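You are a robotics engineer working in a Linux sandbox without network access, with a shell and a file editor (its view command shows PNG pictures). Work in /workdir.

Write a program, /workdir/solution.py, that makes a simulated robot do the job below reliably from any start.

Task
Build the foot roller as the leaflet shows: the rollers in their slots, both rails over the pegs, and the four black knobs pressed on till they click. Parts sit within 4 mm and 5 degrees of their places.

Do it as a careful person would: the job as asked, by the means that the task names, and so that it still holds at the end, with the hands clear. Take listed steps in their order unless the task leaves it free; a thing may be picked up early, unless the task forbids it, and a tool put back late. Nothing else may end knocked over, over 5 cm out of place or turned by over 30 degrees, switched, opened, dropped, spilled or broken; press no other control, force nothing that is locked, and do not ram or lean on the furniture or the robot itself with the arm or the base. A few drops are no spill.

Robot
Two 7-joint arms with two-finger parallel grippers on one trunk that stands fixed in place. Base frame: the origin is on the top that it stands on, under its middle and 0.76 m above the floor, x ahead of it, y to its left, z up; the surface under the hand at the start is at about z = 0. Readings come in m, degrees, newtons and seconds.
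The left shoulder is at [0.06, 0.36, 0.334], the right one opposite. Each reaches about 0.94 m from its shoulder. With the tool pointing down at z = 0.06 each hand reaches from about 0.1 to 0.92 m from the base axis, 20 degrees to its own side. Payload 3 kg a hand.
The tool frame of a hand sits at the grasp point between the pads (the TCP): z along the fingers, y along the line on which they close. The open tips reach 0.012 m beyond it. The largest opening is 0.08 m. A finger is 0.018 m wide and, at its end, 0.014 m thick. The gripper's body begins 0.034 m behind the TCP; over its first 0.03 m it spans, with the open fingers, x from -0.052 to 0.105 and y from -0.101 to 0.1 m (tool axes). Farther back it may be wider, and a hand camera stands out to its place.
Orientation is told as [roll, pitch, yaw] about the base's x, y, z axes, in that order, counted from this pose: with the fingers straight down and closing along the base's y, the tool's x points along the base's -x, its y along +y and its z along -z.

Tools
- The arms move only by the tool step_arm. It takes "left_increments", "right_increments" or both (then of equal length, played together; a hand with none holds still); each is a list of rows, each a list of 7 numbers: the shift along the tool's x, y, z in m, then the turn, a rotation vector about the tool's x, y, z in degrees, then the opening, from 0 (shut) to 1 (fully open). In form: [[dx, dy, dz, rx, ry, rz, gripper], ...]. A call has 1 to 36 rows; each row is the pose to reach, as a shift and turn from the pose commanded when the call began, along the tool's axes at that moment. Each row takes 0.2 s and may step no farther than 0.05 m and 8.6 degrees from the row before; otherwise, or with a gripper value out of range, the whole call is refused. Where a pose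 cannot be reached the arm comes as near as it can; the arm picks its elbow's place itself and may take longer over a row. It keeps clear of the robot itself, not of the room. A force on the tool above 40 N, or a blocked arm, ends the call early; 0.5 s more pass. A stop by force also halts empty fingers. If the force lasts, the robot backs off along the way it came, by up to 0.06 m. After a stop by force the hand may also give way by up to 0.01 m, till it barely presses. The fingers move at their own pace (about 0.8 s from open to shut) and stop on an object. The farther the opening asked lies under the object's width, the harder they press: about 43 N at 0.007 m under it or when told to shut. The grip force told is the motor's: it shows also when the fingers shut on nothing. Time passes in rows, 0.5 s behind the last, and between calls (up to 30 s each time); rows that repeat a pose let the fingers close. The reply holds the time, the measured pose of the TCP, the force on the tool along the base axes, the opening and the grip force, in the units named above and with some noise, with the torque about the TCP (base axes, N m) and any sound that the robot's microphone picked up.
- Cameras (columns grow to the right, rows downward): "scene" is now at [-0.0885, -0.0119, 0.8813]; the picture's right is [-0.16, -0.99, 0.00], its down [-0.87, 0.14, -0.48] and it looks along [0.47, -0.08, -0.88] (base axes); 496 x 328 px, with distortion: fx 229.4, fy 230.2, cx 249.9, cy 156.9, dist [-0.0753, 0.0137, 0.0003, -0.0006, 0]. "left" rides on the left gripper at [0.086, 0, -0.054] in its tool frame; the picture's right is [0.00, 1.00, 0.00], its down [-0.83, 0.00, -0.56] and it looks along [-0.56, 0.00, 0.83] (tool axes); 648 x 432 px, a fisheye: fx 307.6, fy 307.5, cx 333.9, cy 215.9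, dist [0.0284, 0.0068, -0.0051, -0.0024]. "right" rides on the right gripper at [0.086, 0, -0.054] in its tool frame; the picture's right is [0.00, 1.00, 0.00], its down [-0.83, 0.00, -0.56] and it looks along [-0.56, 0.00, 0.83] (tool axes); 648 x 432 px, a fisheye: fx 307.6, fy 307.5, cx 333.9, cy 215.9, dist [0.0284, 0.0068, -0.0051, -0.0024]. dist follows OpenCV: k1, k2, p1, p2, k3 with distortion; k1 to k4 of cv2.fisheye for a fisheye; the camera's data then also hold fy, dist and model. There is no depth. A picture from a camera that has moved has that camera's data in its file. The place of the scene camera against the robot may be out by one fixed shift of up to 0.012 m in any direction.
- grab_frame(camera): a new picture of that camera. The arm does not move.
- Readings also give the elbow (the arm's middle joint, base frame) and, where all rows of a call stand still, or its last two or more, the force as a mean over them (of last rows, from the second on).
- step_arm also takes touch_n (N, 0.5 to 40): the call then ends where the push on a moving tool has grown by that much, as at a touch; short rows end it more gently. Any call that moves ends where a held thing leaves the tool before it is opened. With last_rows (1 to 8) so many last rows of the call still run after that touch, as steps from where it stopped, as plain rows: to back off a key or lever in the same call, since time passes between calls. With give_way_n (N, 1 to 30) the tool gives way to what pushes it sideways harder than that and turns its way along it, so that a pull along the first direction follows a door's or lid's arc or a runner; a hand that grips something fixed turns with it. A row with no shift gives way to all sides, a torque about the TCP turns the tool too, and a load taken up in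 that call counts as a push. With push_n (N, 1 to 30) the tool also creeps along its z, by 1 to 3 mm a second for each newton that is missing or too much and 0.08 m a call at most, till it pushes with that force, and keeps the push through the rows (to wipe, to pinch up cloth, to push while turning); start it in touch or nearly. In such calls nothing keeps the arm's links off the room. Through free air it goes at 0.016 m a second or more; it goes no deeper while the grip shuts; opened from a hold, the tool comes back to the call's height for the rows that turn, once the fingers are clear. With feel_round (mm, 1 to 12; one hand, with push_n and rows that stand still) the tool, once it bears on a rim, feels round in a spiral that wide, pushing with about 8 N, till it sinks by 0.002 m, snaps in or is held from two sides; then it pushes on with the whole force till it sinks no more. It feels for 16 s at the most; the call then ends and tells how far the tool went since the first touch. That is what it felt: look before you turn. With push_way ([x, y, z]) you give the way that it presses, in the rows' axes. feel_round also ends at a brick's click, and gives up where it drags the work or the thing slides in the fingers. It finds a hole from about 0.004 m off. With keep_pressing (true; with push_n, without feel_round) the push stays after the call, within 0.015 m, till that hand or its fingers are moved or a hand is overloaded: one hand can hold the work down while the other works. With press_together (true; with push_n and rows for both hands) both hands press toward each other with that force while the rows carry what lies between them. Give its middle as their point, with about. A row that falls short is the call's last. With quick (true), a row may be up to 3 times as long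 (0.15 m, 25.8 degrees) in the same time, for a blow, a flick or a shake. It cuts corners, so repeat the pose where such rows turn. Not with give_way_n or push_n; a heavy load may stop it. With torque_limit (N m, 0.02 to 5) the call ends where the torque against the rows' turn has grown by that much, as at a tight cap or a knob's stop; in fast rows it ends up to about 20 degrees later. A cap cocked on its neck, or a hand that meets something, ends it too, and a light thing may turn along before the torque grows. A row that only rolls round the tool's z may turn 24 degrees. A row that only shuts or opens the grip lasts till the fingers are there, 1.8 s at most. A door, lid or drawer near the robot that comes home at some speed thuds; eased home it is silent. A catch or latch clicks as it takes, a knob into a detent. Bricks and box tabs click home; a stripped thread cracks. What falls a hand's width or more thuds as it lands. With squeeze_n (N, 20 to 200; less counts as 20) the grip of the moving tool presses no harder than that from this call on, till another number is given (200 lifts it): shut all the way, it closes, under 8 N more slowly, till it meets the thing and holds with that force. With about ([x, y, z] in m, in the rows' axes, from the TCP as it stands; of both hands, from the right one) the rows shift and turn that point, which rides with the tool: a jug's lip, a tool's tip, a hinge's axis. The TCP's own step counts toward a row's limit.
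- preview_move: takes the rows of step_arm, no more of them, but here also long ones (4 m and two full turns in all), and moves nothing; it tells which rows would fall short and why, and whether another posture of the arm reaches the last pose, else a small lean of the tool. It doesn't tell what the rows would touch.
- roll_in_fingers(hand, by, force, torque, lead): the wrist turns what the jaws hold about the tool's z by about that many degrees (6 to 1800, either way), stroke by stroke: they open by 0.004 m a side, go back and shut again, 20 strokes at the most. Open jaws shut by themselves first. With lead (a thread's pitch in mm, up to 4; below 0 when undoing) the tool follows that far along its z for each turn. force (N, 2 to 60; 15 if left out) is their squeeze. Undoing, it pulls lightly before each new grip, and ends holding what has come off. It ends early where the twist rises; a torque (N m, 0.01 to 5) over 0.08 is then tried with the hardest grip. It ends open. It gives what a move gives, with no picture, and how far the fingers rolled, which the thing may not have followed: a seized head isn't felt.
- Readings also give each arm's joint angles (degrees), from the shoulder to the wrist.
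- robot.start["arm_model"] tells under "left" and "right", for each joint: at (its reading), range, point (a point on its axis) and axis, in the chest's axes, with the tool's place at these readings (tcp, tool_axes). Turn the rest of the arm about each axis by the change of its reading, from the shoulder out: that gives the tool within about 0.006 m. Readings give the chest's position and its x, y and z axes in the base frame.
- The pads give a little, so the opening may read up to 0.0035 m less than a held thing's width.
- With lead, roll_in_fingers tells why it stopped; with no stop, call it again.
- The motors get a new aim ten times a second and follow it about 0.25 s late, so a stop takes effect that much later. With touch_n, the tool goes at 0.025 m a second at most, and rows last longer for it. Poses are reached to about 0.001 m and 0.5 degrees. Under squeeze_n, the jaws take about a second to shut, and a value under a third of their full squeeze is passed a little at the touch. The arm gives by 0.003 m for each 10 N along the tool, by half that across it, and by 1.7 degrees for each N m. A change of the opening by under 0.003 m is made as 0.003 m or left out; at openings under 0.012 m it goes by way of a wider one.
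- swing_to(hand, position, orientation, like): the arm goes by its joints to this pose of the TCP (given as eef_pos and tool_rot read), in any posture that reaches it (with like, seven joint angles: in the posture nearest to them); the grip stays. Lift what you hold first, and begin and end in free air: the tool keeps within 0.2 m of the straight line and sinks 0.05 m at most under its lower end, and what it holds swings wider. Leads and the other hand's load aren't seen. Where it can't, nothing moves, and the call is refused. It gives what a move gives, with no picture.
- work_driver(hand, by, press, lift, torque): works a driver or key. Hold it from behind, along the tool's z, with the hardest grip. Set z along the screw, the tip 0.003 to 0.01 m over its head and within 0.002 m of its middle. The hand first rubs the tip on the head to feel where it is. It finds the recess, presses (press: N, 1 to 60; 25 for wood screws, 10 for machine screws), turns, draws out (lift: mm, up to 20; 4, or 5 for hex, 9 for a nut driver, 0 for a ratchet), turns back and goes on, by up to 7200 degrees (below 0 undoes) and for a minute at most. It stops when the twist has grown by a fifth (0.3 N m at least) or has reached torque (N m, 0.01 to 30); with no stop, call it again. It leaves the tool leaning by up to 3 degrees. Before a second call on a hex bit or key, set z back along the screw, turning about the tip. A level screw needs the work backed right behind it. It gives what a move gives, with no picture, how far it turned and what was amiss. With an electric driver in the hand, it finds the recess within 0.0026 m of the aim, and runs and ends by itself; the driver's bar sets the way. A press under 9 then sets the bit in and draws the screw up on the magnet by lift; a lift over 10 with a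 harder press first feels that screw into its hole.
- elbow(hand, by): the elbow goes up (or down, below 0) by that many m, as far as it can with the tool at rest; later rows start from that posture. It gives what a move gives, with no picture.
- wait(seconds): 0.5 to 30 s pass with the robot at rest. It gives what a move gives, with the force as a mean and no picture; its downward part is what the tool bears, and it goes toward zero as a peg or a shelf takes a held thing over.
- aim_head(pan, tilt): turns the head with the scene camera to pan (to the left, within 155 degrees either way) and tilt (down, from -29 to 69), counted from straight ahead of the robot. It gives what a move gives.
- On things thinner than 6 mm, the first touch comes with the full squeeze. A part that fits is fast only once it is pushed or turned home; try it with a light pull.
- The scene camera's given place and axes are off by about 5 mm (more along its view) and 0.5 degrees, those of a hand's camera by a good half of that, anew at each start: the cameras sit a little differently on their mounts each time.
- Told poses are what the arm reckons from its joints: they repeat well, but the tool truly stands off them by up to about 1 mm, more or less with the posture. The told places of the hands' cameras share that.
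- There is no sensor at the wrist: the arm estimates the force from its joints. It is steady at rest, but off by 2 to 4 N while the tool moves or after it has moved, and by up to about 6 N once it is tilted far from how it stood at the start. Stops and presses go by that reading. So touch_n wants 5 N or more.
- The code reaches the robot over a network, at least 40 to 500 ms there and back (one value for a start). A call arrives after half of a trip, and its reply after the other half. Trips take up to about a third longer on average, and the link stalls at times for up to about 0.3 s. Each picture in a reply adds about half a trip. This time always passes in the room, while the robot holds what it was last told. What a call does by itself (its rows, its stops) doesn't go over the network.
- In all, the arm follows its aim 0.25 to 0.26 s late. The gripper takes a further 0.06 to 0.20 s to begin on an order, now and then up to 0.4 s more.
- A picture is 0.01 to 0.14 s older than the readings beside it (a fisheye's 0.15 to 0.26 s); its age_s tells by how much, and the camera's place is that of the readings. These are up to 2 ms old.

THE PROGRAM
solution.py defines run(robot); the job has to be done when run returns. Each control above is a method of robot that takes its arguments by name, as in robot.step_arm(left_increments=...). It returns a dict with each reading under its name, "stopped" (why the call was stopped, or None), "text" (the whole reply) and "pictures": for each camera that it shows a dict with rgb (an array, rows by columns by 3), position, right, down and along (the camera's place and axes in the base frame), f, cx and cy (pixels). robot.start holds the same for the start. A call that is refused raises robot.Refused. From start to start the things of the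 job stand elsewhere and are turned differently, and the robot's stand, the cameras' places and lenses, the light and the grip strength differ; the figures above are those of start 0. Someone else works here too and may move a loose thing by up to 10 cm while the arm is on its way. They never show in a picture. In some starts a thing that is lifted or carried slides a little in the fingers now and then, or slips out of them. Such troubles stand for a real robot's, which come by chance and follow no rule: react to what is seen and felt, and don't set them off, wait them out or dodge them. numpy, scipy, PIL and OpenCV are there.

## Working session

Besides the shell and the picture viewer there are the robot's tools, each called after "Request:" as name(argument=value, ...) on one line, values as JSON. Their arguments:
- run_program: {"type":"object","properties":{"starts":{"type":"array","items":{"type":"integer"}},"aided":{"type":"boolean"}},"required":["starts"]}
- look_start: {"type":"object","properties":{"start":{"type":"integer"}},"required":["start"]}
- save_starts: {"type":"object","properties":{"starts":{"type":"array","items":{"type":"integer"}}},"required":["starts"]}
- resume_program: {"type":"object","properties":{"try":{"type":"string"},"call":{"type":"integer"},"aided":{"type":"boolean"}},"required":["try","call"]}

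Start 0 reads:
t: 0.0
left_eef_pos: [0.5526, 0.0908, 0.2948]
left_tool_rot: [0.0, 0.0, -0.1]
left_wrist_force: [0.0, 0.0, 0.0]
left_wrist_torque: [0.0, 0.0, 0.0]
left_opening: 0.08
left_grip_force: 0.0
left_joint angles: [25.0, 4.4, 3.7, 118.7, -0.3, 56.9, 28.8]
left_elbow: [0.1541, 0.3101, 0.6428]
right_eef_pos: [0.4533, -0.3145, 0.2533]
right_tool_rot: [0.0, 0.0, -0.1]
right_wrist_force: [0.0, 0.0, 0.0]
right_wrist_torque: [0.0, 0.0, 0.0]
right_opening: 0.08
right_grip_force: 0.1
right_joint angles: [1.9, -20.1, 4.9, 152.6, 2.3, 47.5, 4.9]
right_elbow: [0.0279, -0.3542, 0.659]
chest position: [0.0001, 0.0001, 0.334]
chest axes: [[1.0, -0.0004, 0.0], [0.0004, 1.0, 0.0], [0.0, 0.0, 1.0]]
head pan, tilt: [-9.5, 61.4]
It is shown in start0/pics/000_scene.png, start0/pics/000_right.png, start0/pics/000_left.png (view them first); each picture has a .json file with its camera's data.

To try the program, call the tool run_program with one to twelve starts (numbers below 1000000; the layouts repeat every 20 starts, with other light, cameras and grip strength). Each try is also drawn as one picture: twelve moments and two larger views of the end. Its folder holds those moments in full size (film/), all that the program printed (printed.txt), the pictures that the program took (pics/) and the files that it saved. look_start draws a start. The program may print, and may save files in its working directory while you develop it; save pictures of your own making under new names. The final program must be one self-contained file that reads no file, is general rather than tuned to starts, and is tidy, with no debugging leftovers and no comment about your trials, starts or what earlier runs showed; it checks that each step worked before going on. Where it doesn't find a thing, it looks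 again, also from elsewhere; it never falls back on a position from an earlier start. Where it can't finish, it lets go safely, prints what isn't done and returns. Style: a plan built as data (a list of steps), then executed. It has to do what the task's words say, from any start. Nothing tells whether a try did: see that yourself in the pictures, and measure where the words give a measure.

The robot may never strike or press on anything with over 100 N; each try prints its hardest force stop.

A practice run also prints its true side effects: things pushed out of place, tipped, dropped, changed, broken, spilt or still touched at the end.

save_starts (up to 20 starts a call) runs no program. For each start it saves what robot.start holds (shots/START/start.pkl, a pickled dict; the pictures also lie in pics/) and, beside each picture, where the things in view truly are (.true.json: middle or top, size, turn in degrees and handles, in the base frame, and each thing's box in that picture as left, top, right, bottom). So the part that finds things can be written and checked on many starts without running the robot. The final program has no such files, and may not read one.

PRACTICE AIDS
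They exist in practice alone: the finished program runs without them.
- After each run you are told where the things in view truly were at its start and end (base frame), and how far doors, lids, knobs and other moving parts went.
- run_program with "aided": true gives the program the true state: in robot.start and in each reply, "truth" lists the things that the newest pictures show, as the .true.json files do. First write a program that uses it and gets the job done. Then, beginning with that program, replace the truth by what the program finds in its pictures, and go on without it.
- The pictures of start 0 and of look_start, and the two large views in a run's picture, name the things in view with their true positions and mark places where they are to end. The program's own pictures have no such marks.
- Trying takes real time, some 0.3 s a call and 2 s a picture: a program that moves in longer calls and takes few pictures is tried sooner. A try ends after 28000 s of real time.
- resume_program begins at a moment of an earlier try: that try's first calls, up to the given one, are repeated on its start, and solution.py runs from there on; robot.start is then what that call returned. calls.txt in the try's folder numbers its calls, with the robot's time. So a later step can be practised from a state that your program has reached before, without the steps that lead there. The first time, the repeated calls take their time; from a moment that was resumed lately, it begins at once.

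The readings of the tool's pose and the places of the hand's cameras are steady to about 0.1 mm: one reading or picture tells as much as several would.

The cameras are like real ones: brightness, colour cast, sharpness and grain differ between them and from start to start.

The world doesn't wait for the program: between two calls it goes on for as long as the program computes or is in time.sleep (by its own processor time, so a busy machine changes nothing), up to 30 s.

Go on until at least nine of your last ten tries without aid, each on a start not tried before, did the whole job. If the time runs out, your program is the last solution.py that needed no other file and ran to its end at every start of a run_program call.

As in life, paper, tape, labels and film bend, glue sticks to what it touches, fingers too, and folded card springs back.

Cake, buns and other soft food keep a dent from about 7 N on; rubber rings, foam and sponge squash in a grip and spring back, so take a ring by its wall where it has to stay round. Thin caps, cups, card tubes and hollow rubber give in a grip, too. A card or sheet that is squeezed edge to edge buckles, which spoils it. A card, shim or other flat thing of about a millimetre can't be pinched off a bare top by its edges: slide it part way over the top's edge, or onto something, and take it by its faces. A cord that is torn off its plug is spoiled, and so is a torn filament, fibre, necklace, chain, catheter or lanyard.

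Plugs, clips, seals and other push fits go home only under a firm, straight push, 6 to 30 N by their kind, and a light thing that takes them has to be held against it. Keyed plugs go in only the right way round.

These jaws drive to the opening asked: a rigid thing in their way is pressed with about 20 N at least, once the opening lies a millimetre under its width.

```bash
cd /workdir; ls -laR . | head -50; cat start0/pics/*.json; nproc; free -g; python3 -c "import cv2, scipy, numpy; print(cv2.__version__, scipy.__version__, numpy.__version__)"
```

```text
.:
total 16
drwxr-xr-x  4 agent agent 4096 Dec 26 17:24 .
drwxr-xr-x 22 root  root  4096 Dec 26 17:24 ..
drwxr-xr-x  2 agent agent 4096 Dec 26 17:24 pics
drwxr-xr-x  3 agent agent 4096 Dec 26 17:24 start0

./pics:
total 8
drwxr-xr-x 2 agent agent 4096 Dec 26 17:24 .
drwxr-xr-x 4 agent agent 4096 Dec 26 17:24 ..

./start0:
total 12
drwxr-xr-x 3 agent agent 4096 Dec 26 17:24 .
drwxr-xr-x 4 agent agent 4096 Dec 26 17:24 ..
drwxr-xr-x 2 agent agent 4096 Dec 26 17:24 pics

./start0/pics:
total 1008
drwxr-xr-x 2 agent agent   4096 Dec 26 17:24 .
drwxr-xr-x 3 agent agent   4096 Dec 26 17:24 ..
-rw-r--r-- 1 agent agent    269 Jan  1  1970 000_left.json
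-rw-r--r-- 1 agent agent 373742 Jan  1  1970 000_left.png
-rw-r--r-- 1 agent agent    268 Jan  1  1970 000_right.json
-rw-r--r-- 1 agent agent 368190 Jan  1  1970 000_right.png
-rw-r--r-- 1 agent agent    279 Jan  1  1970 000_scene.json
-rw-r--r-- 1 agent agent 263977 Jan  1  1970 000_scene.png
{"position": [0.4674, 0.0908, 0.3487], "right": [-0.0001, 1.0, -0.0], "down": [0.8272, 0.0001, 0.5618], "along": [0.5618, 0.0001, -0.8272], "f": 307.6, "cx": 333.9, "cy": 215.9, "fy": 307.5, "dist": [0.0284, 0.0068, -0.0051, -0.0024], "model": "fisheye", "age_s": 0.23}{"position": [0.367, -0.3119, 0.3082], "right": [0.0001, 1.0, 0.0001], "down": [0.827, -0.0002, 0.5622], "along": [0.5622, 0.0, -0.8271], "f": 307.6, "cx": 333.9, "cy": 215.9, "fy": 307.5, "dist": [0.0284, 0.0068, -0.0051, -0.0024], "model": "fisheye", "age_s": 0.227}{"position": [-0.0885, -0.0119, 0.8813], "right": [-0.1649, -0.9863, 0.0], "down": [-0.8659, 0.1448, -0.4788], "along": [0.4722, -0.079, -0.8779], "f": 229.4, "cx": 249.9, "cy": 156.9, "fy": 230.2, "dist": [-0.0753, 0.0137, 0.0003, -0.0006, 0], "model": "radial", "age_s": 0.024}2
               total        used        free      shared  buff/cache   available
Mem:               3           0           3           0           0           3
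Swap:              0           0           0
4.12.0 1.16.1 2.3.5
```

View /workdir/start0/pics/000_scene.png

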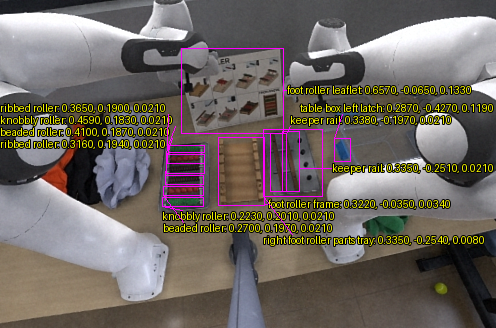

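View /workdir/start0/pics/000_right.png

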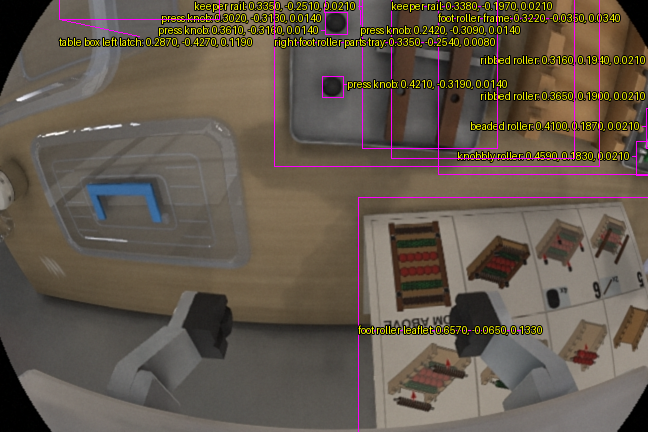

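View /workdir/start0/pics/000_left.png

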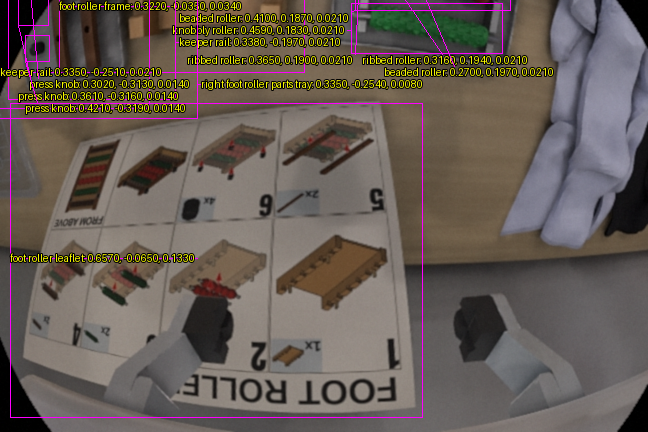

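Request:
save_starts(starts=[0,1,2,3,4,5,6,7,8,9,10,11,12,13,14,15,16,17,18,19])

```text
shots/0: start.pkl, pics/000_scene.true.json, pics/000_right.true.json, pics/000_left.true.json
shots/1: start.pkl, pics/000_scene.true.json, pics/000_right.true.json, pics/000_left.true.json
shots/2: start.pkl, pics/000_scene.true.json, pics/000_right.true.json, pics/000_left.true.json
shots/3: start.pkl, pics/000_scene.true.json, pics/000_right.true.json, pics/000_left.true.json
shots/4: start.pkl, pics/000_scene.true.json, pics/000_right.true.json, pics/000_left.true.json
shots/5: start.pkl, pics/000_scene.true.json, pics/000_right.true.json, pics/000_left.true.json
shots/6: start.pkl, pics/000_scene.true.json, pics/000_right.true.json, pics/000_left.true.json
shots/7: start.pkl, pics/000_scene.true.json, pics/000_right.true.json, pics/000_left.true.json
shots/8: start.pkl, pics/000_scene.true.json, pics/000_right.true.json, pics/000_left.true.json
shots/9: start.pkl, pics/000_scene.true.json, pics/000_right.true.json, pics/000_left.true.json
shots/10: start.pkl, pics/000_scene.true.json, pics/000_right.true.json, pics/000_left.true.json
shots/11: start.pkl, pics/000_scene.true.json, pics/000_right.true.json, pics/000_left.true.json
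shots/12: start.pkl, pics/000_scene.true.json, pics/000_right.true.json, pics/000_left.true.json
shots/13: start.pkl, pics/000_scene.true.json, pics/000_right.true.json, pics/000_left.true.json
shots/14: start.pkl, pics/000_scene.true.json, pics/000_right.true.json, pics/000_left.true.json
shots/15: start.pkl, pics/000_scene.true.json, pics/000_right.true.json, pics/000_left.true.json
shots/16: start.pkl, pics/000_scene.true.json, pics/000_right.true.json, pics/000_left.true.json
shots/17: start.pkl, pics/000_scene.true.json, pics/000_right.true.json, pics/000_left.true.json
shots/18: start.pkl, pics/000_scene.true.json, pics/000_right.true.json, pics/000_left.true.json
shots/19: start.pkl, pics/000_scene.true.json, pics/000_right.true.json, pics/000_left.true.json
```

Request:
look_start(start=1)

```text
t: 0.0
left_eef_pos: [0.6219, 0.1401, 0.255]
left_tool_rot: [0.0, -0.1, 0.0]
left_wrist_force: [0.0, 0.0, 0.0]
left_wrist_torque: [0.0, 0.0, 0.0]
left_opening: 0.0799
left_grip_force: 0.0
left_joint angles: [16.6, 14.0, 5.1, 112.1, -1.6, 53.9, 22.4]
left_elbow: [0.207, 0.3083, 0.6208]
right_eef_pos: [0.5505, -0.3224, 0.2991]
right_tool_rot: [0.0, 0.1, 0.0]
right_wrist_force: [0.0, 0.0, 0.0]
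right_wrist_torque: [0.0, 0.0, 0.0]
right_opening: 0.0799
right_grip_force: 0.0
right_joint angles: [0.9, -7.3, 3.5, 132.1, 0.6, 55.2, 4.0]
right_elbow: [0.102, -0.3541, 0.658]
chest position: [-0.0, -0.0001, 0.3339]
chest axes: [[1.0, 0.0, 0.0], [0.0, 1.0, 0.0], [0.0, 0.0, 1.0]]
head pan, tilt: [7.1, 61.7]
pictures: runs/002_start1/pics/000_scene.png, runs/002_start1/pics/000_right.png, runs/002_start1/pics/000_left.png
```

```bash
cd /workdir; ls shots/0 shots/0/pics runs/*; cat shots/0/pics/000_scene.true.json; echo; python3 -c "
import pickle
d=pickle.load(open('shots/0/start.pkl','rb'))
for k,v in d.items():
    if k=='pictures':
        for c,p in v.items(): print(c,{kk:(vv if kk!='rgb' else vv.shape) for kk,vv in p.items()})
    else: print(k,repr(v))
"
```

```text
runs/002_start1:
pics

shots/0:
pics
start.pkl

shots/0/pics:
000_left.json
000_left.png
000_left.true.json
000_right.json
000_right.png
000_right.true.json
000_scene.json
000_scene.png
000_scene.true.json
{"time_s": 0.0, "things": [{"name": "foot roller frame", "centre": [0.322, -0.035, 0.034], "size": [0.162, 0.276, 0.067], "yaw": -94.0, "tilt": 0, "foot_top_z": [0.0, 0.067], "box": [218, 137, 264, 205]}, {"name": "ribbed roller", "centre": [0.316, 0.194, 0.021], "size": [0.028, 0.028, 0.158], "yaw": -4.0, "tilt": 90, "foot_top_z": [0.004, 0.038], "box": [165, 175, 203, 184]}, {"name": "knobbly roller", "centre": [0.223, 0.201, 0.021], "size": [0.028, 0.028, 0.158], "yaw": -4.0, "tilt": 90, "foot_top_z": [0.004, 0.038], "box": [162, 197, 203, 206]}, {"name": "beaded roller", "centre": [0.27, 0.197, 0.021], "size": [0.028, 0.028, 0.158], "yaw": -4.0, "tilt": 90, "foot_top_z": [0.004, 0.038], "box": [163, 186, 203, 195]}, {"name": "beaded roller", "centre": [0.41, 0.187, 0.021], "size": [0.028, 0.028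, 0.158], "yaw": -4.0, "tilt": 90, "foot_top_z": [0.004, 0.038], "box": [167, 154, 204, 163]}, {"name": "knobbly roller", "centre": [0.459, 0.183, 0.021], "size": [0.028, 0.028, 0.158], "yaw": 176.0, "tilt": 90, "foot_top_z": [0.004, 0.038], "box": [168, 145, 204, 152]}, {"name": "ribbed roller", "centre": [0.365, 0.19, 0.021], "size": [0.028, 0.028, 0.158], "yaw": 176.0, "tilt": 90, "foot_top_z": [0.004, 0.038], "box": [166, 163, 204, 173]}, {"name": "keeper rail", "centre": [0.338, -0.197, 0.021], "size": [0.018, 0.276, 0.01], "yaw": -93.0, "tilt": 0, "foot_top_z": [0.016, 0.026], "box": [270, 133, 286, 191]}, {"name": "keeper rail", "centre": [0.335, -0.251, 0.021], "size": [0.018, 0.276, 0.01], "yaw": -93.0, "tilt": 0, "foot_top_z": [0.016, 0.026], "box": [282, 131, 299, 191]}, {"name": "press knob", "centre": [0.242, -0.309, 0.014], "size": [0.019, 0.019, 0.02], "yaw": -93.0, "tilt": 0, "foot_top_z": [0.004, 0.025]}, {"name": "press knob", "centre": [0.302, -0.313, 0.014], "size": [0.019, 0.019, 0.02], "yaw": -93.0, "tilt": 0, "foot_top_z": [0.004, 0.025]}, {"name": "press knob", "centre": [0.361, -0.316, 0.014], "size": [0.019, 0.019, 0.02], "yaw": -93.0, "tilt": 0, "foot_top_z": [0.004, 0.025]}, {"name": "press knob", "centre": [0.421, -0.319, 0.014], "size": [0.019, 0.019, 0.02], "yaw": -93.0, "tilt": 0, "foot_top_z": [0.004, 0.025]}, {"name": "table box left latch", "centre": [0.287, -0.427, 0.119], "handles": [[0.287, -0.428, 0.111]], "moves": "turns", "axis": [-1.0, -0.02, 0.0], "pivot": [0.287, -0.434, 0.138], "now": 148.0, "shut_open": [0.0, 150.0], "box": [334, 138, 350, 161]}, {"name": "foot roller leaflet", "centre": [0.657, -0.065, 0.133], "size": [0.42, 0.193, 0.265], "yaw": -86.0, "tilt": 0, "foot_top_z": [0.0, 0.265], "box": [181, 48, 283, 133]}, {"name":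 "right foot roller parts tray", "centre": [0.335, -0.254, 0.008], "size": [0.2, 0.3, 0.016], "yaw": -93.0, "tilt": 0, "foot_top_z": [0.0, 0.016], "box": [263, 129, 322, 196]}]}
stopped None
text 't: 0.0\nleft_eef_pos: [0.5526, 0.0908, 0.2948]\nleft_tool_rot: [0.0, 0.0, -0.1]\nleft_wrist_force: [0.0, 0.0, 0.0]\nleft_wrist_torque: [0.0, 0.0, 0.0]\nleft_opening: 0.08\nleft_grip_force: 0.0\nleft_joint angles: [25.0, 4.4, 3.7, 118.7, -0.3, 56.9, 28.8]\nleft_elbow: [0.1541, 0.3101, 0.6428]\nright_eef_pos: [0.4533, -0.3145, 0.2533]\nright_tool_rot: [0.0, 0.0, -0.1]\nright_wrist_force: [0.0, 0.0, 0.0]\nright_wrist_torque: [0.0, 0.0, 0.0]\nright_opening: 0.08\nright_grip_force: 0.1\nright_joint angles: [1.9, -20.1, 4.9, 152.6, 2.3, 47.5, 4.9]\nright_elbow: [0.0279, -0.3542, 0.659]\nchest position: [0.0001, 0.0001, 0.334]\nchest axes: [[1.0, -0.0004, 0.0], [0.0004, 1.0, 0.0], [0.0, 0.0, 1.0]]\nhead pan, tilt: [-9.5, 61.4]'
t 0.0
left_eef_pos [0.5526, 0.0908, 0.2948]
left_tool_rot [0.0, 0.0, -0.1]
left_wrist_force [0.0, 0.0, 0.0]
left_wrist_torque [0.0, 0.0, 0.0]
left_opening 0.08
left_grip_force 0.0
left_joint angles [25.0, 4.4, 3.7, 118.7, -0.3, 56.9, 28.8]
left_elbow [0.1541, 0.3101, 0.6428]
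right_eef_pos [0.4533, -0.3145, 0.2533]
right_tool_rot [0.0, 0.0, -0.1]
right_wrist_force [0.0, 0.0, 0.0]
right_wrist_torque [0.0, 0.0, 0.0]
right_opening 0.08
right_grip_force 0.1
right_joint angles [1.9, -20.1, 4.9, 152.6, 2.3, 47.5, 4.9]
right_elbow [0.0279, -0.3542, 0.659]
chest position [0.0001, 0.0001, 0.334]
chest axes [[1.0, -0.0004, 0.0], [0.0004, 1.0, 0.0], [0.0, 0.0, 1.0]]
head pan, tilt [-9.5, 61.4]
scene {'position': array([-0.0885, -0.0119,  0.8813]), 'right': array([-0.1649, -0.9863,  0.    ]), 'down': array([-0.8659,  0.1448, -0.4788]), 'along': array([ 0.4722, -0.079 , -0.8779]), 'f': 229.4, 'cx': 249.9, 'cy': 156.9, 'fy': 230.2, 'dist': array([-0.0753,  0.0137,  0.0003, -0.0006,  0.    ]), 'model': 'radial', 'age_s': 0.024, 'rgb': (328, 496, 3)}
right {'position': array([ 0.367 , -0.3119,  0.3082]), 'right': array([1.e-04, 1.e+00, 1.e-04]), 'down': array([ 8.270e-01, -2.000e-04,  5.622e-01]), 'along': array([ 0.5622,  0.    , -0.8271]), 'f': 307.6, 'cx': 333.9, 'cy': 215.9, 'fy': 307.5, 'dist': array([ 0.0284,  0.0068, -0.0051, -0.0024]), 'model': 'fisheye', 'age_s': 0.227, 'rgb': (432, 648, 3)}
left {'position': array([0.4674, 0.0908, 0.3487]), 'right': array([-1.e-04,  1.e+00, -0.e+00]), 'down': array([8.272e-01, 1.000e-04, 5.618e-01]), 'along': array([ 5.618e-01,  1.000e-04, -8.272e-01]), 'f': 307.6, 'cx': 333.9, 'cy': 215.9, 'fy': 307.5, 'dist': array([ 0.0284,  0.0068, -0.0051, -0.0024]), 'model': 'fisheye', 'age_s': 0.23, 'rgb': (432, 648, 3)}
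arm_model {'left': {'at': [24.97, 4.42, 3.75, 118.71, -0.34, 56.88, 28.85], 'range': [[-164.0, 164.0], [-99.0, 99.0], [-164.0, 164.0], [6.0, 174.0], [-164.0, 164.0], [-33.0, 179.0], [-209.0, 119.0]], 'point': [[0.06, 0.36, 0.0], [0.06, 0.36, 0.0], [0.0821, 0.3497, 0.3151], [0.1542, 0.3102, 0.3087], [0.4755, 0.1335, 0.168], [0.4755, 0.1335, 0.168], [0.5526, 0.0909, 0.061]], 'axis': [[0.0, 0.0, -1.0], [0.4221, 0.9065, 0.0], [-0.0699, 0.0326, -0.997], [0.4803, 0.8771, -0.005], [-0.7332, 0.4046, 0.5465], [0.4831, 0.8755, 0.0], [0.0, 0.0, 1.0]], 'slides': [False, False, False, False, False, False, False], 'tcp': [0.5526, 0.0909, -0.039], 'tool_axes': [[-1.0, 0.0007, 0.0], [0.0007, 1.0, 0.0], [0.0, 0.0, -1.0]]}, 'right': {'at': [1.87, -20.09, 4.87, 152.57, 2.27, 47.46, 4.94], 'range': [[-164.0, 164.0], [-99.0, 99.0], [-164.0, 164.0], [6.0, 174.0], [-164.0, 164.0], [-33.0, 179.0], [-209.0, 119.0]], 'point': [[0.06, -0.36, 0.0], [0.06, -0.36, 0.0], [-0.0485, -0.3635, 0.2968], [0.0284, -0.354, 0.325], [0.3656, -0.3218, 0.1262], [0.3656, -0.3218, 0.1262], [0.4533, -0.3142, 0.0193]], 'axis': [[0.0, 0.0, 1.0], [-0.0327, 0.9995, 0.0], [-0.3434, -0.0112, 0.9391], [-0.1123, 0.9933, -0.0292], [0.7343, 0.0631, -0.6759], [-0.0856, 0.9963, 0.0001], [0.0003, 0.0001, -1.0]], 'slides': [False, False, False, False, False, False, False], 'tcp': [0.4534, -0.3142, -0.0807], 'tool_axes': [[-1.0, 0.0006, -0.0003], [0.0006, 1.0, 0.0001], [0.0003, 0.0001, -1.0]]}}
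```

View /workdir/runs/002_start1/pics/000_scene.png

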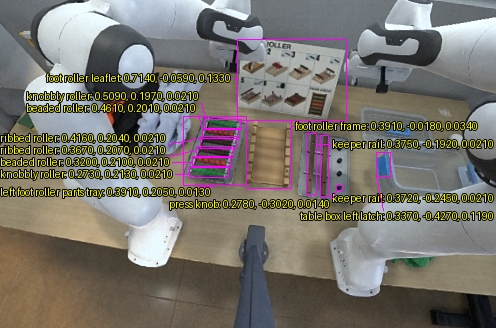

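```bash
cd /workdir; python3 -c "
import json,pickle
for s in range(20):
    seen={}
    for c in ['scene','left','right']:
        for t in json.load(open(f'shots/{s}/pics/000_{c}.true.json'))['things']:
            seen[(t['name'],tuple(t.get('centre',[])))]=t
    d=pickle.load(open(f'shots/{s}/start.pkl','rb'))
    print('==',s,d['left_eef_pos'],d['right_eef_pos'],d['head pan, tilt'],d['chest position'])
    rol=sorted([t for t in seen.values() if t['name'].endswith(' roller')],key=lambda t:t['centre'][0])
    print('  rollers',' '.join(t['name'][:4] for t in rol),rol[0]['centre'],rol[-1]['centre'],rol[0]['yaw'],rol[0]['size'])
    for k,t in sorted(seen.items()):
        if not t['name'].endswith(' roller'): print('  ',t['name'],t.get('centre'),t.get('size'),t.get('yaw'),t.get('foot_top_z'))
" > /tmp/t.txt; grep -v 'knob \|keeper' /tmp/t.txt; grep 'knob \|keeper' /tmp/t.txt | head -30
python3 -c "
from PIL import Image
ims=[Image.open(f'/workdir/shots/{s}/pics/000_scene.png') for s in range(20)]
for k in range(2):
    W=Image.new('RGB',(496*3,328*4))
    for i,im in enumerate(ims[k*10:k*10+12]): W.paste(im,((i%3)*496,(i//3)*328))
    W.save(f'/tmp/m{k}.png')
"
```

```text
== 0 [0.5526, 0.0908, 0.2948] [0.4533, -0.3145, 0.2533] [-9.5, 61.4] [0.0001, 0.0001, 0.334]
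   foot roller frame [0.322, -0.035, 0.034] [0.162, 0.276, 0.067] -94.0 [0.0, 0.067]
   foot roller leaflet [0.657, -0.065, 0.133] [0.42, 0.193, 0.265] -86.0 [0.0, 0.265]
   right foot roller parts tray [0.335, -0.254, 0.008] [0.2, 0.3, 0.016] -93.0 [0.0, 0.016]
   table box left latch [0.287, -0.427, 0.119] None None None
== 1 [0.6219, 0.1401, 0.255] [0.5505, -0.3224, 0.2991] [7.1, 61.7] [-0.0, -0.0001, 0.3339]
   foot roller frame [0.391, -0.018, 0.034] [0.162, 0.276, 0.067] -89.0 [0.0, 0.067]
   foot roller leaflet [0.714, -0.059, 0.133] [0.42, 0.193, 0.265] -93.0 [0.0, 0.265]
   left foot roller parts tray [0.391, 0.205, 0.013] [0.2, 0.3, 0.025] -94.0 [0.0, 0.025]
   table box left latch [0.337, -0.427, 0.119] None None None
== 2 [0.6054, 0.1118, 0.3492] [0.4832, -0.2989, 0.2577] [6.1, 62.3] [-0.0001, -0.0001, 0.3339]
   foot roller frame [0.357, -0.029, 0.034] [0.162, 0.276, 0.067] -82.0 [0.0, 0.067]
   foot roller leaflet [0.693, -0.005, 0.133] [0.42, 0.193, 0.265] -99.0 [0.0, 0.265]
   right foot roller parts tray [0.387, -0.256, 0.008] [0.2, 0.3, 0.016] -86.0 [0.0, 0.016]
   table box left latch [0.337, -0.427, 0.119] None None None
== 3 [0.5447, 0.1271, 0.2547] [0.4487, -0.3342, 0.3158] [-11.9, 65.7] [-0.0001, -0.0, 0.3341]
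   foot roller frame [0.323, -0.048, 0.034] [0.162, 0.276, 0.067] -92.0 [0.0, 0.067]
   foot roller leaflet [0.661, -0.084, 0.133] [0.42, 0.193, 0.265] -96.0 [0.0, 0.265]
   left foot roller parts tray [0.331, 0.194, 0.013] [0.2, 0.3, 0.025] -79.0 [0.0, 0.025]
   table box left latch [0.287, -0.427, 0.119] None None None
== 4 [0.6014, 0.0337, 0.3258] [0.5367, -0.4136, 0.2884] [-0.3, 60.4] [0.0002, -0.0002, 0.3342]
   foot roller frame [0.404, -0.084, 0.034] [0.162, 0.276, 0.067] -88.0 [0.0, 0.067]
   foot roller leaflet [0.718, -0.099, 0.133] [0.42, 0.193, 0.265] -85.0 [0.0, 0.265]
   right foot roller parts tray [0.394, -0.309, 0.008] [0.2, 0.3, 0.016] -88.0 [0.0, 0.016]
   table box left latch [0.337, -0.477, 0.119] None None None
== 5 [0.585, 0.1136, 0.2637] [0.4836, -0.2825, 0.2852] [-10.6, 65.1] [0.0, -0.0, 0.334]
   foot roller frame [0.324, -0.036, 0.034] [0.162, 0.276, 0.067] -85.0 [0.0, 0.067]
   foot roller leaflet [0.638, 0.007, 0.133] [0.42, 0.193, 0.265] -88.0 [0.0, 0.265]
   right foot roller parts tray [0.328, -0.258, 0.008] [0.2, 0.3, 0.016] -91.0 [0.0, 0.016]
   table box left latch [0.287, -0.427, 0.119] None None None
== 6 [0.6217, 0.136, 0.3573] [0.5511, -0.4294, 0.3091] [-14.4, 67.5] [-0.0001, -0.0001, 0.334]
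   box lid [0.5, -0.59, 0.007] [0.336, 0.212, 0.013] -92.0 [0.0, 0.013]
   foot roller frame [0.264, -0.052, 0.034] [0.162, 0.276, 0.067] -88.0 [0.0, 0.067]
   foot roller leaflet [0.598, -0.086, 0.133] [0.42, 0.193, 0.265] -98.0 [0.0, 0.265]
   table box carry handle [0.487, -0.59, 0.018] None None None
== 7 [0.5818, 0.0802, 0.3165] [0.5187, -0.4222, 0.3328] [-10.0, 66.7] [-0.0001, 0.0, 0.334]
   foot roller frame [0.267, -0.047, 0.034] [0.162, 0.276, 0.067] -88.0 [0.0, 0.067]
   foot roller leaflet [0.596, -0.07, 0.133] [0.42, 0.193, 0.265] -92.0 [0.0, 0.265]
   table box carry handle [0.487, -0.59, 0.018] None None None
   table box left latch [0.237, -0.427, 0.119] None None None
== 8 [0.5459, 0.1244, 0.2565] [0.5046, -0.3979, 0.3339] [2.4, 64.0] [0.0, 0.0, 0.3339]
   foot roller frame [0.315, -0.047, 0.034] [0.162, 0.276, 0.067] -87.0 [0.0, 0.067]
   foot roller leaflet [0.652, -0.071, 0.133] [0.42, 0.193, 0.265] -88.0 [0.0, 0.265]
   left foot roller parts tray [0.357, 0.19, 0.013] [0.2, 0.3, 0.025] -90.0 [0.0, 0.025]
   table box left latch [0.287, -0.427, 0.119] None None None
== 9 [0.6203, 0.1365, 0.2656] [0.4631, -0.2607, 0.288] [9.9, 64.3] [-0.0002, 0.0, 0.3342]
   foot roller frame [0.368, -0.016, 0.034] [0.162, 0.276, 0.067] -90.0 [0.0, 0.067]
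   foot roller leaflet [0.656, -0.04, 0.133] [0.42, 0.193, 0.265] -83.0 [0.0, 0.265]
   right foot roller parts tray [0.34, -0.253, 0.008] [0.2, 0.3, 0.016] -90.0 [0.0, 0.016]
   table box left latch [0.287, -0.427, 0.119] None None None
== 10 [0.5345, 0.0823, 0.3021] [0.5692, -0.3246, 0.3017] [8.3, 64.6] [-0.0001, -0.0001, 0.334]
   foot roller frame [0.331, -0.045, 0.034] [0.162, 0.276, 0.067] -86.0 [0.0, 0.067]
   foot roller leaflet [0.62, -0.055, 0.133] [0.42, 0.193, 0.265] -89.0 [0.0, 0.265]
   right foot roller parts tray [0.34, -0.253, 0.008] [0.2, 0.3, 0.016] -90.0 [0.0, 0.016]
   table box left latch [0.287, -0.427, 0.119] None None None
== 11 [0.5809, 0.032, 0.3301] [0.3987, -0.3457, 0.2965] [-15.0, 61.3] [-0.0001, -0.0, 0.3341]
   foot roller frame [0.41, -0.089, 0.034] [0.162, 0.276, 0.067] -89.0 [0.0, 0.067]
   foot roller leaflet [0.694, -0.08, 0.133] [0.42, 0.193, 0.265] -85.0 [0.0, 0.265]
   right foot roller parts tray [0.346, -0.327, 0.008] [0.2, 0.3, 0.016] -80.0 [0.0, 0.016]
   table box left latch [0.337, -0.477, 0.119] None None None
== 12 [0.5352, 0.0964, 0.3482] [0.5549, -0.392, 0.2848] [-10.4, 64.3] [-0.0001, 0.0, 0.334]
   box lid [0.55, -0.59, 0.007] [0.336, 0.212, 0.013] -92.0 [0.0, 0.013]
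   foot roller frame [0.315, -0.028, 0.034] [0.162, 0.276, 0.067] -100.0 [0.0, 0.067]
   table box carry handle [0.537, -0.59, 0.018] None None None
   table box left latch [0.287, -0.427, 0.119] None None None
== 13 [0.546, 0.123, 0.2679] [0.5081, -0.3178, 0.2763] [0.1, 63.3] [0.0, 0.0, 0.334]
   foot roller frame [0.347, -0.041, 0.034] [0.162, 0.276, 0.067] -93.0 [0.0, 0.067]
   foot roller leaflet [0.649, -0.019, 0.133] [0.42, 0.193, 0.265] -81.0 [0.0, 0.265]
   right foot roller parts tray [0.327, -0.256, 0.008] [0.2, 0.3, 0.016] -87.0 [0.0, 0.016]
   table box left latch [0.287, -0.427, 0.119] None None None
== 14 [0.5912, 0.1057, 0.2591] [0.4612, -0.2906, 0.3223] [-12.1, 66.4] [-0.0001, -0.0, 0.3337]
   foot roller frame [0.265, -0.04, 0.034] [0.162, 0.276, 0.067] -90.0 [0.0, 0.067]
   foot roller leaflet [0.592, -0.06, 0.133] [0.42, 0.193, 0.265] -89.0 [0.0, 0.265]
   right foot roller parts tray [0.298, -0.258, 0.008] [0.2, 0.3, 0.016] -87.0 [0.0, 0.016]
   table box left latch [0.237, -0.427, 0.119] None None None
== 15 [0.6818, 0.1431, 0.3093] [0.5017, -0.3086, 0.3025] [-2.5, 61.9] [-0.0, -0.0001, 0.334]
   foot roller frame [0.361, -0.069, 0.034] [0.162, 0.276, 0.067] -93.0 [0.0, 0.067]
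   foot roller leaflet [0.683, -0.072, 0.133] [0.42, 0.193, 0.265] -91.0 [0.0, 0.265]
   right foot roller parts tray [0.355, -0.297, 0.008] [0.2, 0.3, 0.016] -86.0 [0.0, 0.016]
   table box left latch [0.337, -0.477, 0.119] None None None
== 16 [0.4851, -0.0006, 0.2988] [0.4454, -0.5092, 0.3576] [-5.5, 64.9] [0.0001, -0.0001, 0.3339]
   foot roller frame [0.309, -0.128, 0.034] [0.162, 0.276, 0.067] -96.0 [0.0, 0.067]
   foot roller leaflet [0.665, -0.153, 0.133] [0.42, 0.193, 0.265] -90.0 [0.0, 0.265]
   left foot roller parts tray [0.335, 0.116, 0.013] [0.2, 0.3, 0.025] -86.0 [0.0, 0.025]
   table box left latch [0.287, -0.527, 0.119] None None None
== 17 [0.5561, 0.0647, 0.2974] [0.4803, -0.4695, 0.2768] [-16.0, 62.8] [-0.0001, 0.0, 0.3341]
   foot roller frame [0.407, -0.092, 0.034] [0.162, 0.276, 0.067] -89.0 [0.0, 0.067]
   foot roller leaflet [0.677, -0.062, 0.133] [0.42, 0.193, 0.265] -92.0 [0.0, 0.265]
   storage box [0.34, -0.65, 0.08] [0.326, 0.202, 0.16] -89.0 [0.0, 0.16]
   table box left latch [0.337, -0.477, 0.119] None None None
== 18 [0.6151, 0.1096, 0.3479] [0.4881, -0.2743, 0.2576] [-10.4, 63.9] [-0.0, -0.0, 0.3339]
   foot roller frame [0.319, -0.035, 0.034] [0.162, 0.276, 0.067] -97.0 [0.0, 0.067]
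   foot roller leaflet [0.665, 0.015, 0.133] [0.42, 0.193, 0.265] -87.0 [0.0, 0.265]
   right foot roller parts tray [0.354, -0.254, 0.008] [0.2, 0.3, 0.016] -90.0 [0.0, 0.016]
   table box left latch [0.287, -0.427, 0.119] None None None
== 19 [0.5862, 0.1924, 0.3255] [0.5502, -0.2884, 0.3568] [-5.9, 61.1] [0.0001, -0.0003, 0.334]
   foot roller frame [0.4, -0.03, 0.034] [0.162, 0.276, 0.067] -91.0 [0.0, 0.067]
   foot roller leaflet [0.689, 0.01, 0.133] [0.42, 0.193, 0.265] -97.0 [0.0, 0.265]
   left foot roller parts tray [0.39, 0.175, 0.013] [0.2, 0.3, 0.025] -92.0 [0.0, 0.025]
   table box left latch [0.337, -0.427, 0.119] None None None
  rollers knob bead ribb ribb bead knob [0.223, 0.201, 0.021] [0.459, 0.183, 0.021] -4.0 [0.028, 0.028, 0.158]
   keeper rail [0.335, -0.251, 0.021] [0.018, 0.276, 0.01] -93.0 [0.016, 0.026]
   keeper rail [0.338, -0.197, 0.021] [0.018, 0.276, 0.01] -93.0 [0.016, 0.026]
   press knob [0.242, -0.309, 0.014] [0.019, 0.019, 0.02] -93.0 [0.004, 0.025]
   press knob [0.302, -0.313, 0.014] [0.019, 0.019, 0.02] -93.0 [0.004, 0.025]
   press knob [0.361, -0.316, 0.014] [0.019, 0.019, 0.02] -93.0 [0.004, 0.025]
   press knob [0.421, -0.319, 0.014] [0.019, 0.019, 0.02] -93.0 [0.004, 0.025]
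  rollers knob bead ribb ribb bead knob [0.273, 0.213, 0.021] [0.509, 0.197, 0.021] -4.0 [0.028, 0.028, 0.158]
   keeper rail [0.372, -0.245, 0.021] [0.018, 0.276, 0.01] -94.0 [0.016, 0.026]
   keeper rail [0.375, -0.192, 0.021] [0.018, 0.276, 0.01] -94.0 [0.016, 0.026]
   press knob [0.278, -0.302, 0.014] [0.019, 0.019, 0.02] -94.0 [0.004, 0.025]
   press knob [0.338, -0.306, 0.014] [0.019, 0.019, 0.02] -94.0 [0.004, 0.025]
   press knob [0.398, -0.31, 0.014] [0.019, 0.019, 0.02] -94.0 [0.004, 0.025]
   press knob [0.457, -0.314, 0.014] [0.019, 0.019, 0.02] -94.0 [0.004, 0.025]
  rollers knob bead ribb ribb bead knob [0.267, 0.196, 0.021] [0.504, 0.193, 0.021] -1.0 [0.028, 0.028, 0.158]
   keeper rail [0.383, -0.199, 0.021] [0.018, 0.276, 0.01] -86.0 [0.016, 0.026]
   keeper rail [0.387, -0.253, 0.021] [0.018, 0.276, 0.01] -86.0 [0.016, 0.026]
   press knob [0.302, -0.322, 0.014] [0.019, 0.019, 0.02] -86.0 [0.004, 0.025]
   press knob [0.362, -0.318, 0.014] [0.019, 0.019, 0.02] -86.0 [0.004, 0.025]
   press knob [0.422, -0.314, 0.014] [0.019, 0.019, 0.02] -86.0 [0.004, 0.025]
   press knob [0.481, -0.31, 0.014] [0.019, 0.019, 0.02] -86.0 [0.004, 0.025]
  rollers knob bead ribb ribb bead knob [0.215, 0.172, 0.021] [0.448, 0.217, 0.021] 11.0 [0.028, 0.028, 0.158]
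   keeper rail [0.34, -0.25, 0.021] [0.018, 0.276, 0.01] -90.0 [0.016, 0.026]
   keeper rail [0.34, -0.196, 0.021] [0.018, 0.276, 0.01] -90.0 [0.016, 0.026]
   press knob [0.25, -0.313, 0.014] [0.019, 0.019, 0.02] -90.0 [0.004, 0.025]
   press knob [0.31, -0.313, 0.014] [0.019, 0.019, 0.02] -90.0 [0.004, 0.025]
   press knob [0.37, -0.313, 0.014] [0.019, 0.019, 0.02] -90.0 [0.004, 0.025]
   press knob [0.43, -0.313, 0.014] [0.019, 0.019, 0.02] -90.0 [0.004, 0.025]
  rollers knob bead ribb ribb bead knob [0.263, 0.163, 0.021] [0.497, 0.132, 0.021] -7.0 [0.028, 0.028, 0.158]
   keeper rail [0.392, -0.252, 0.021] [0.018, 0.276, 0.01] -88.0 [0.016, 0.026]
```

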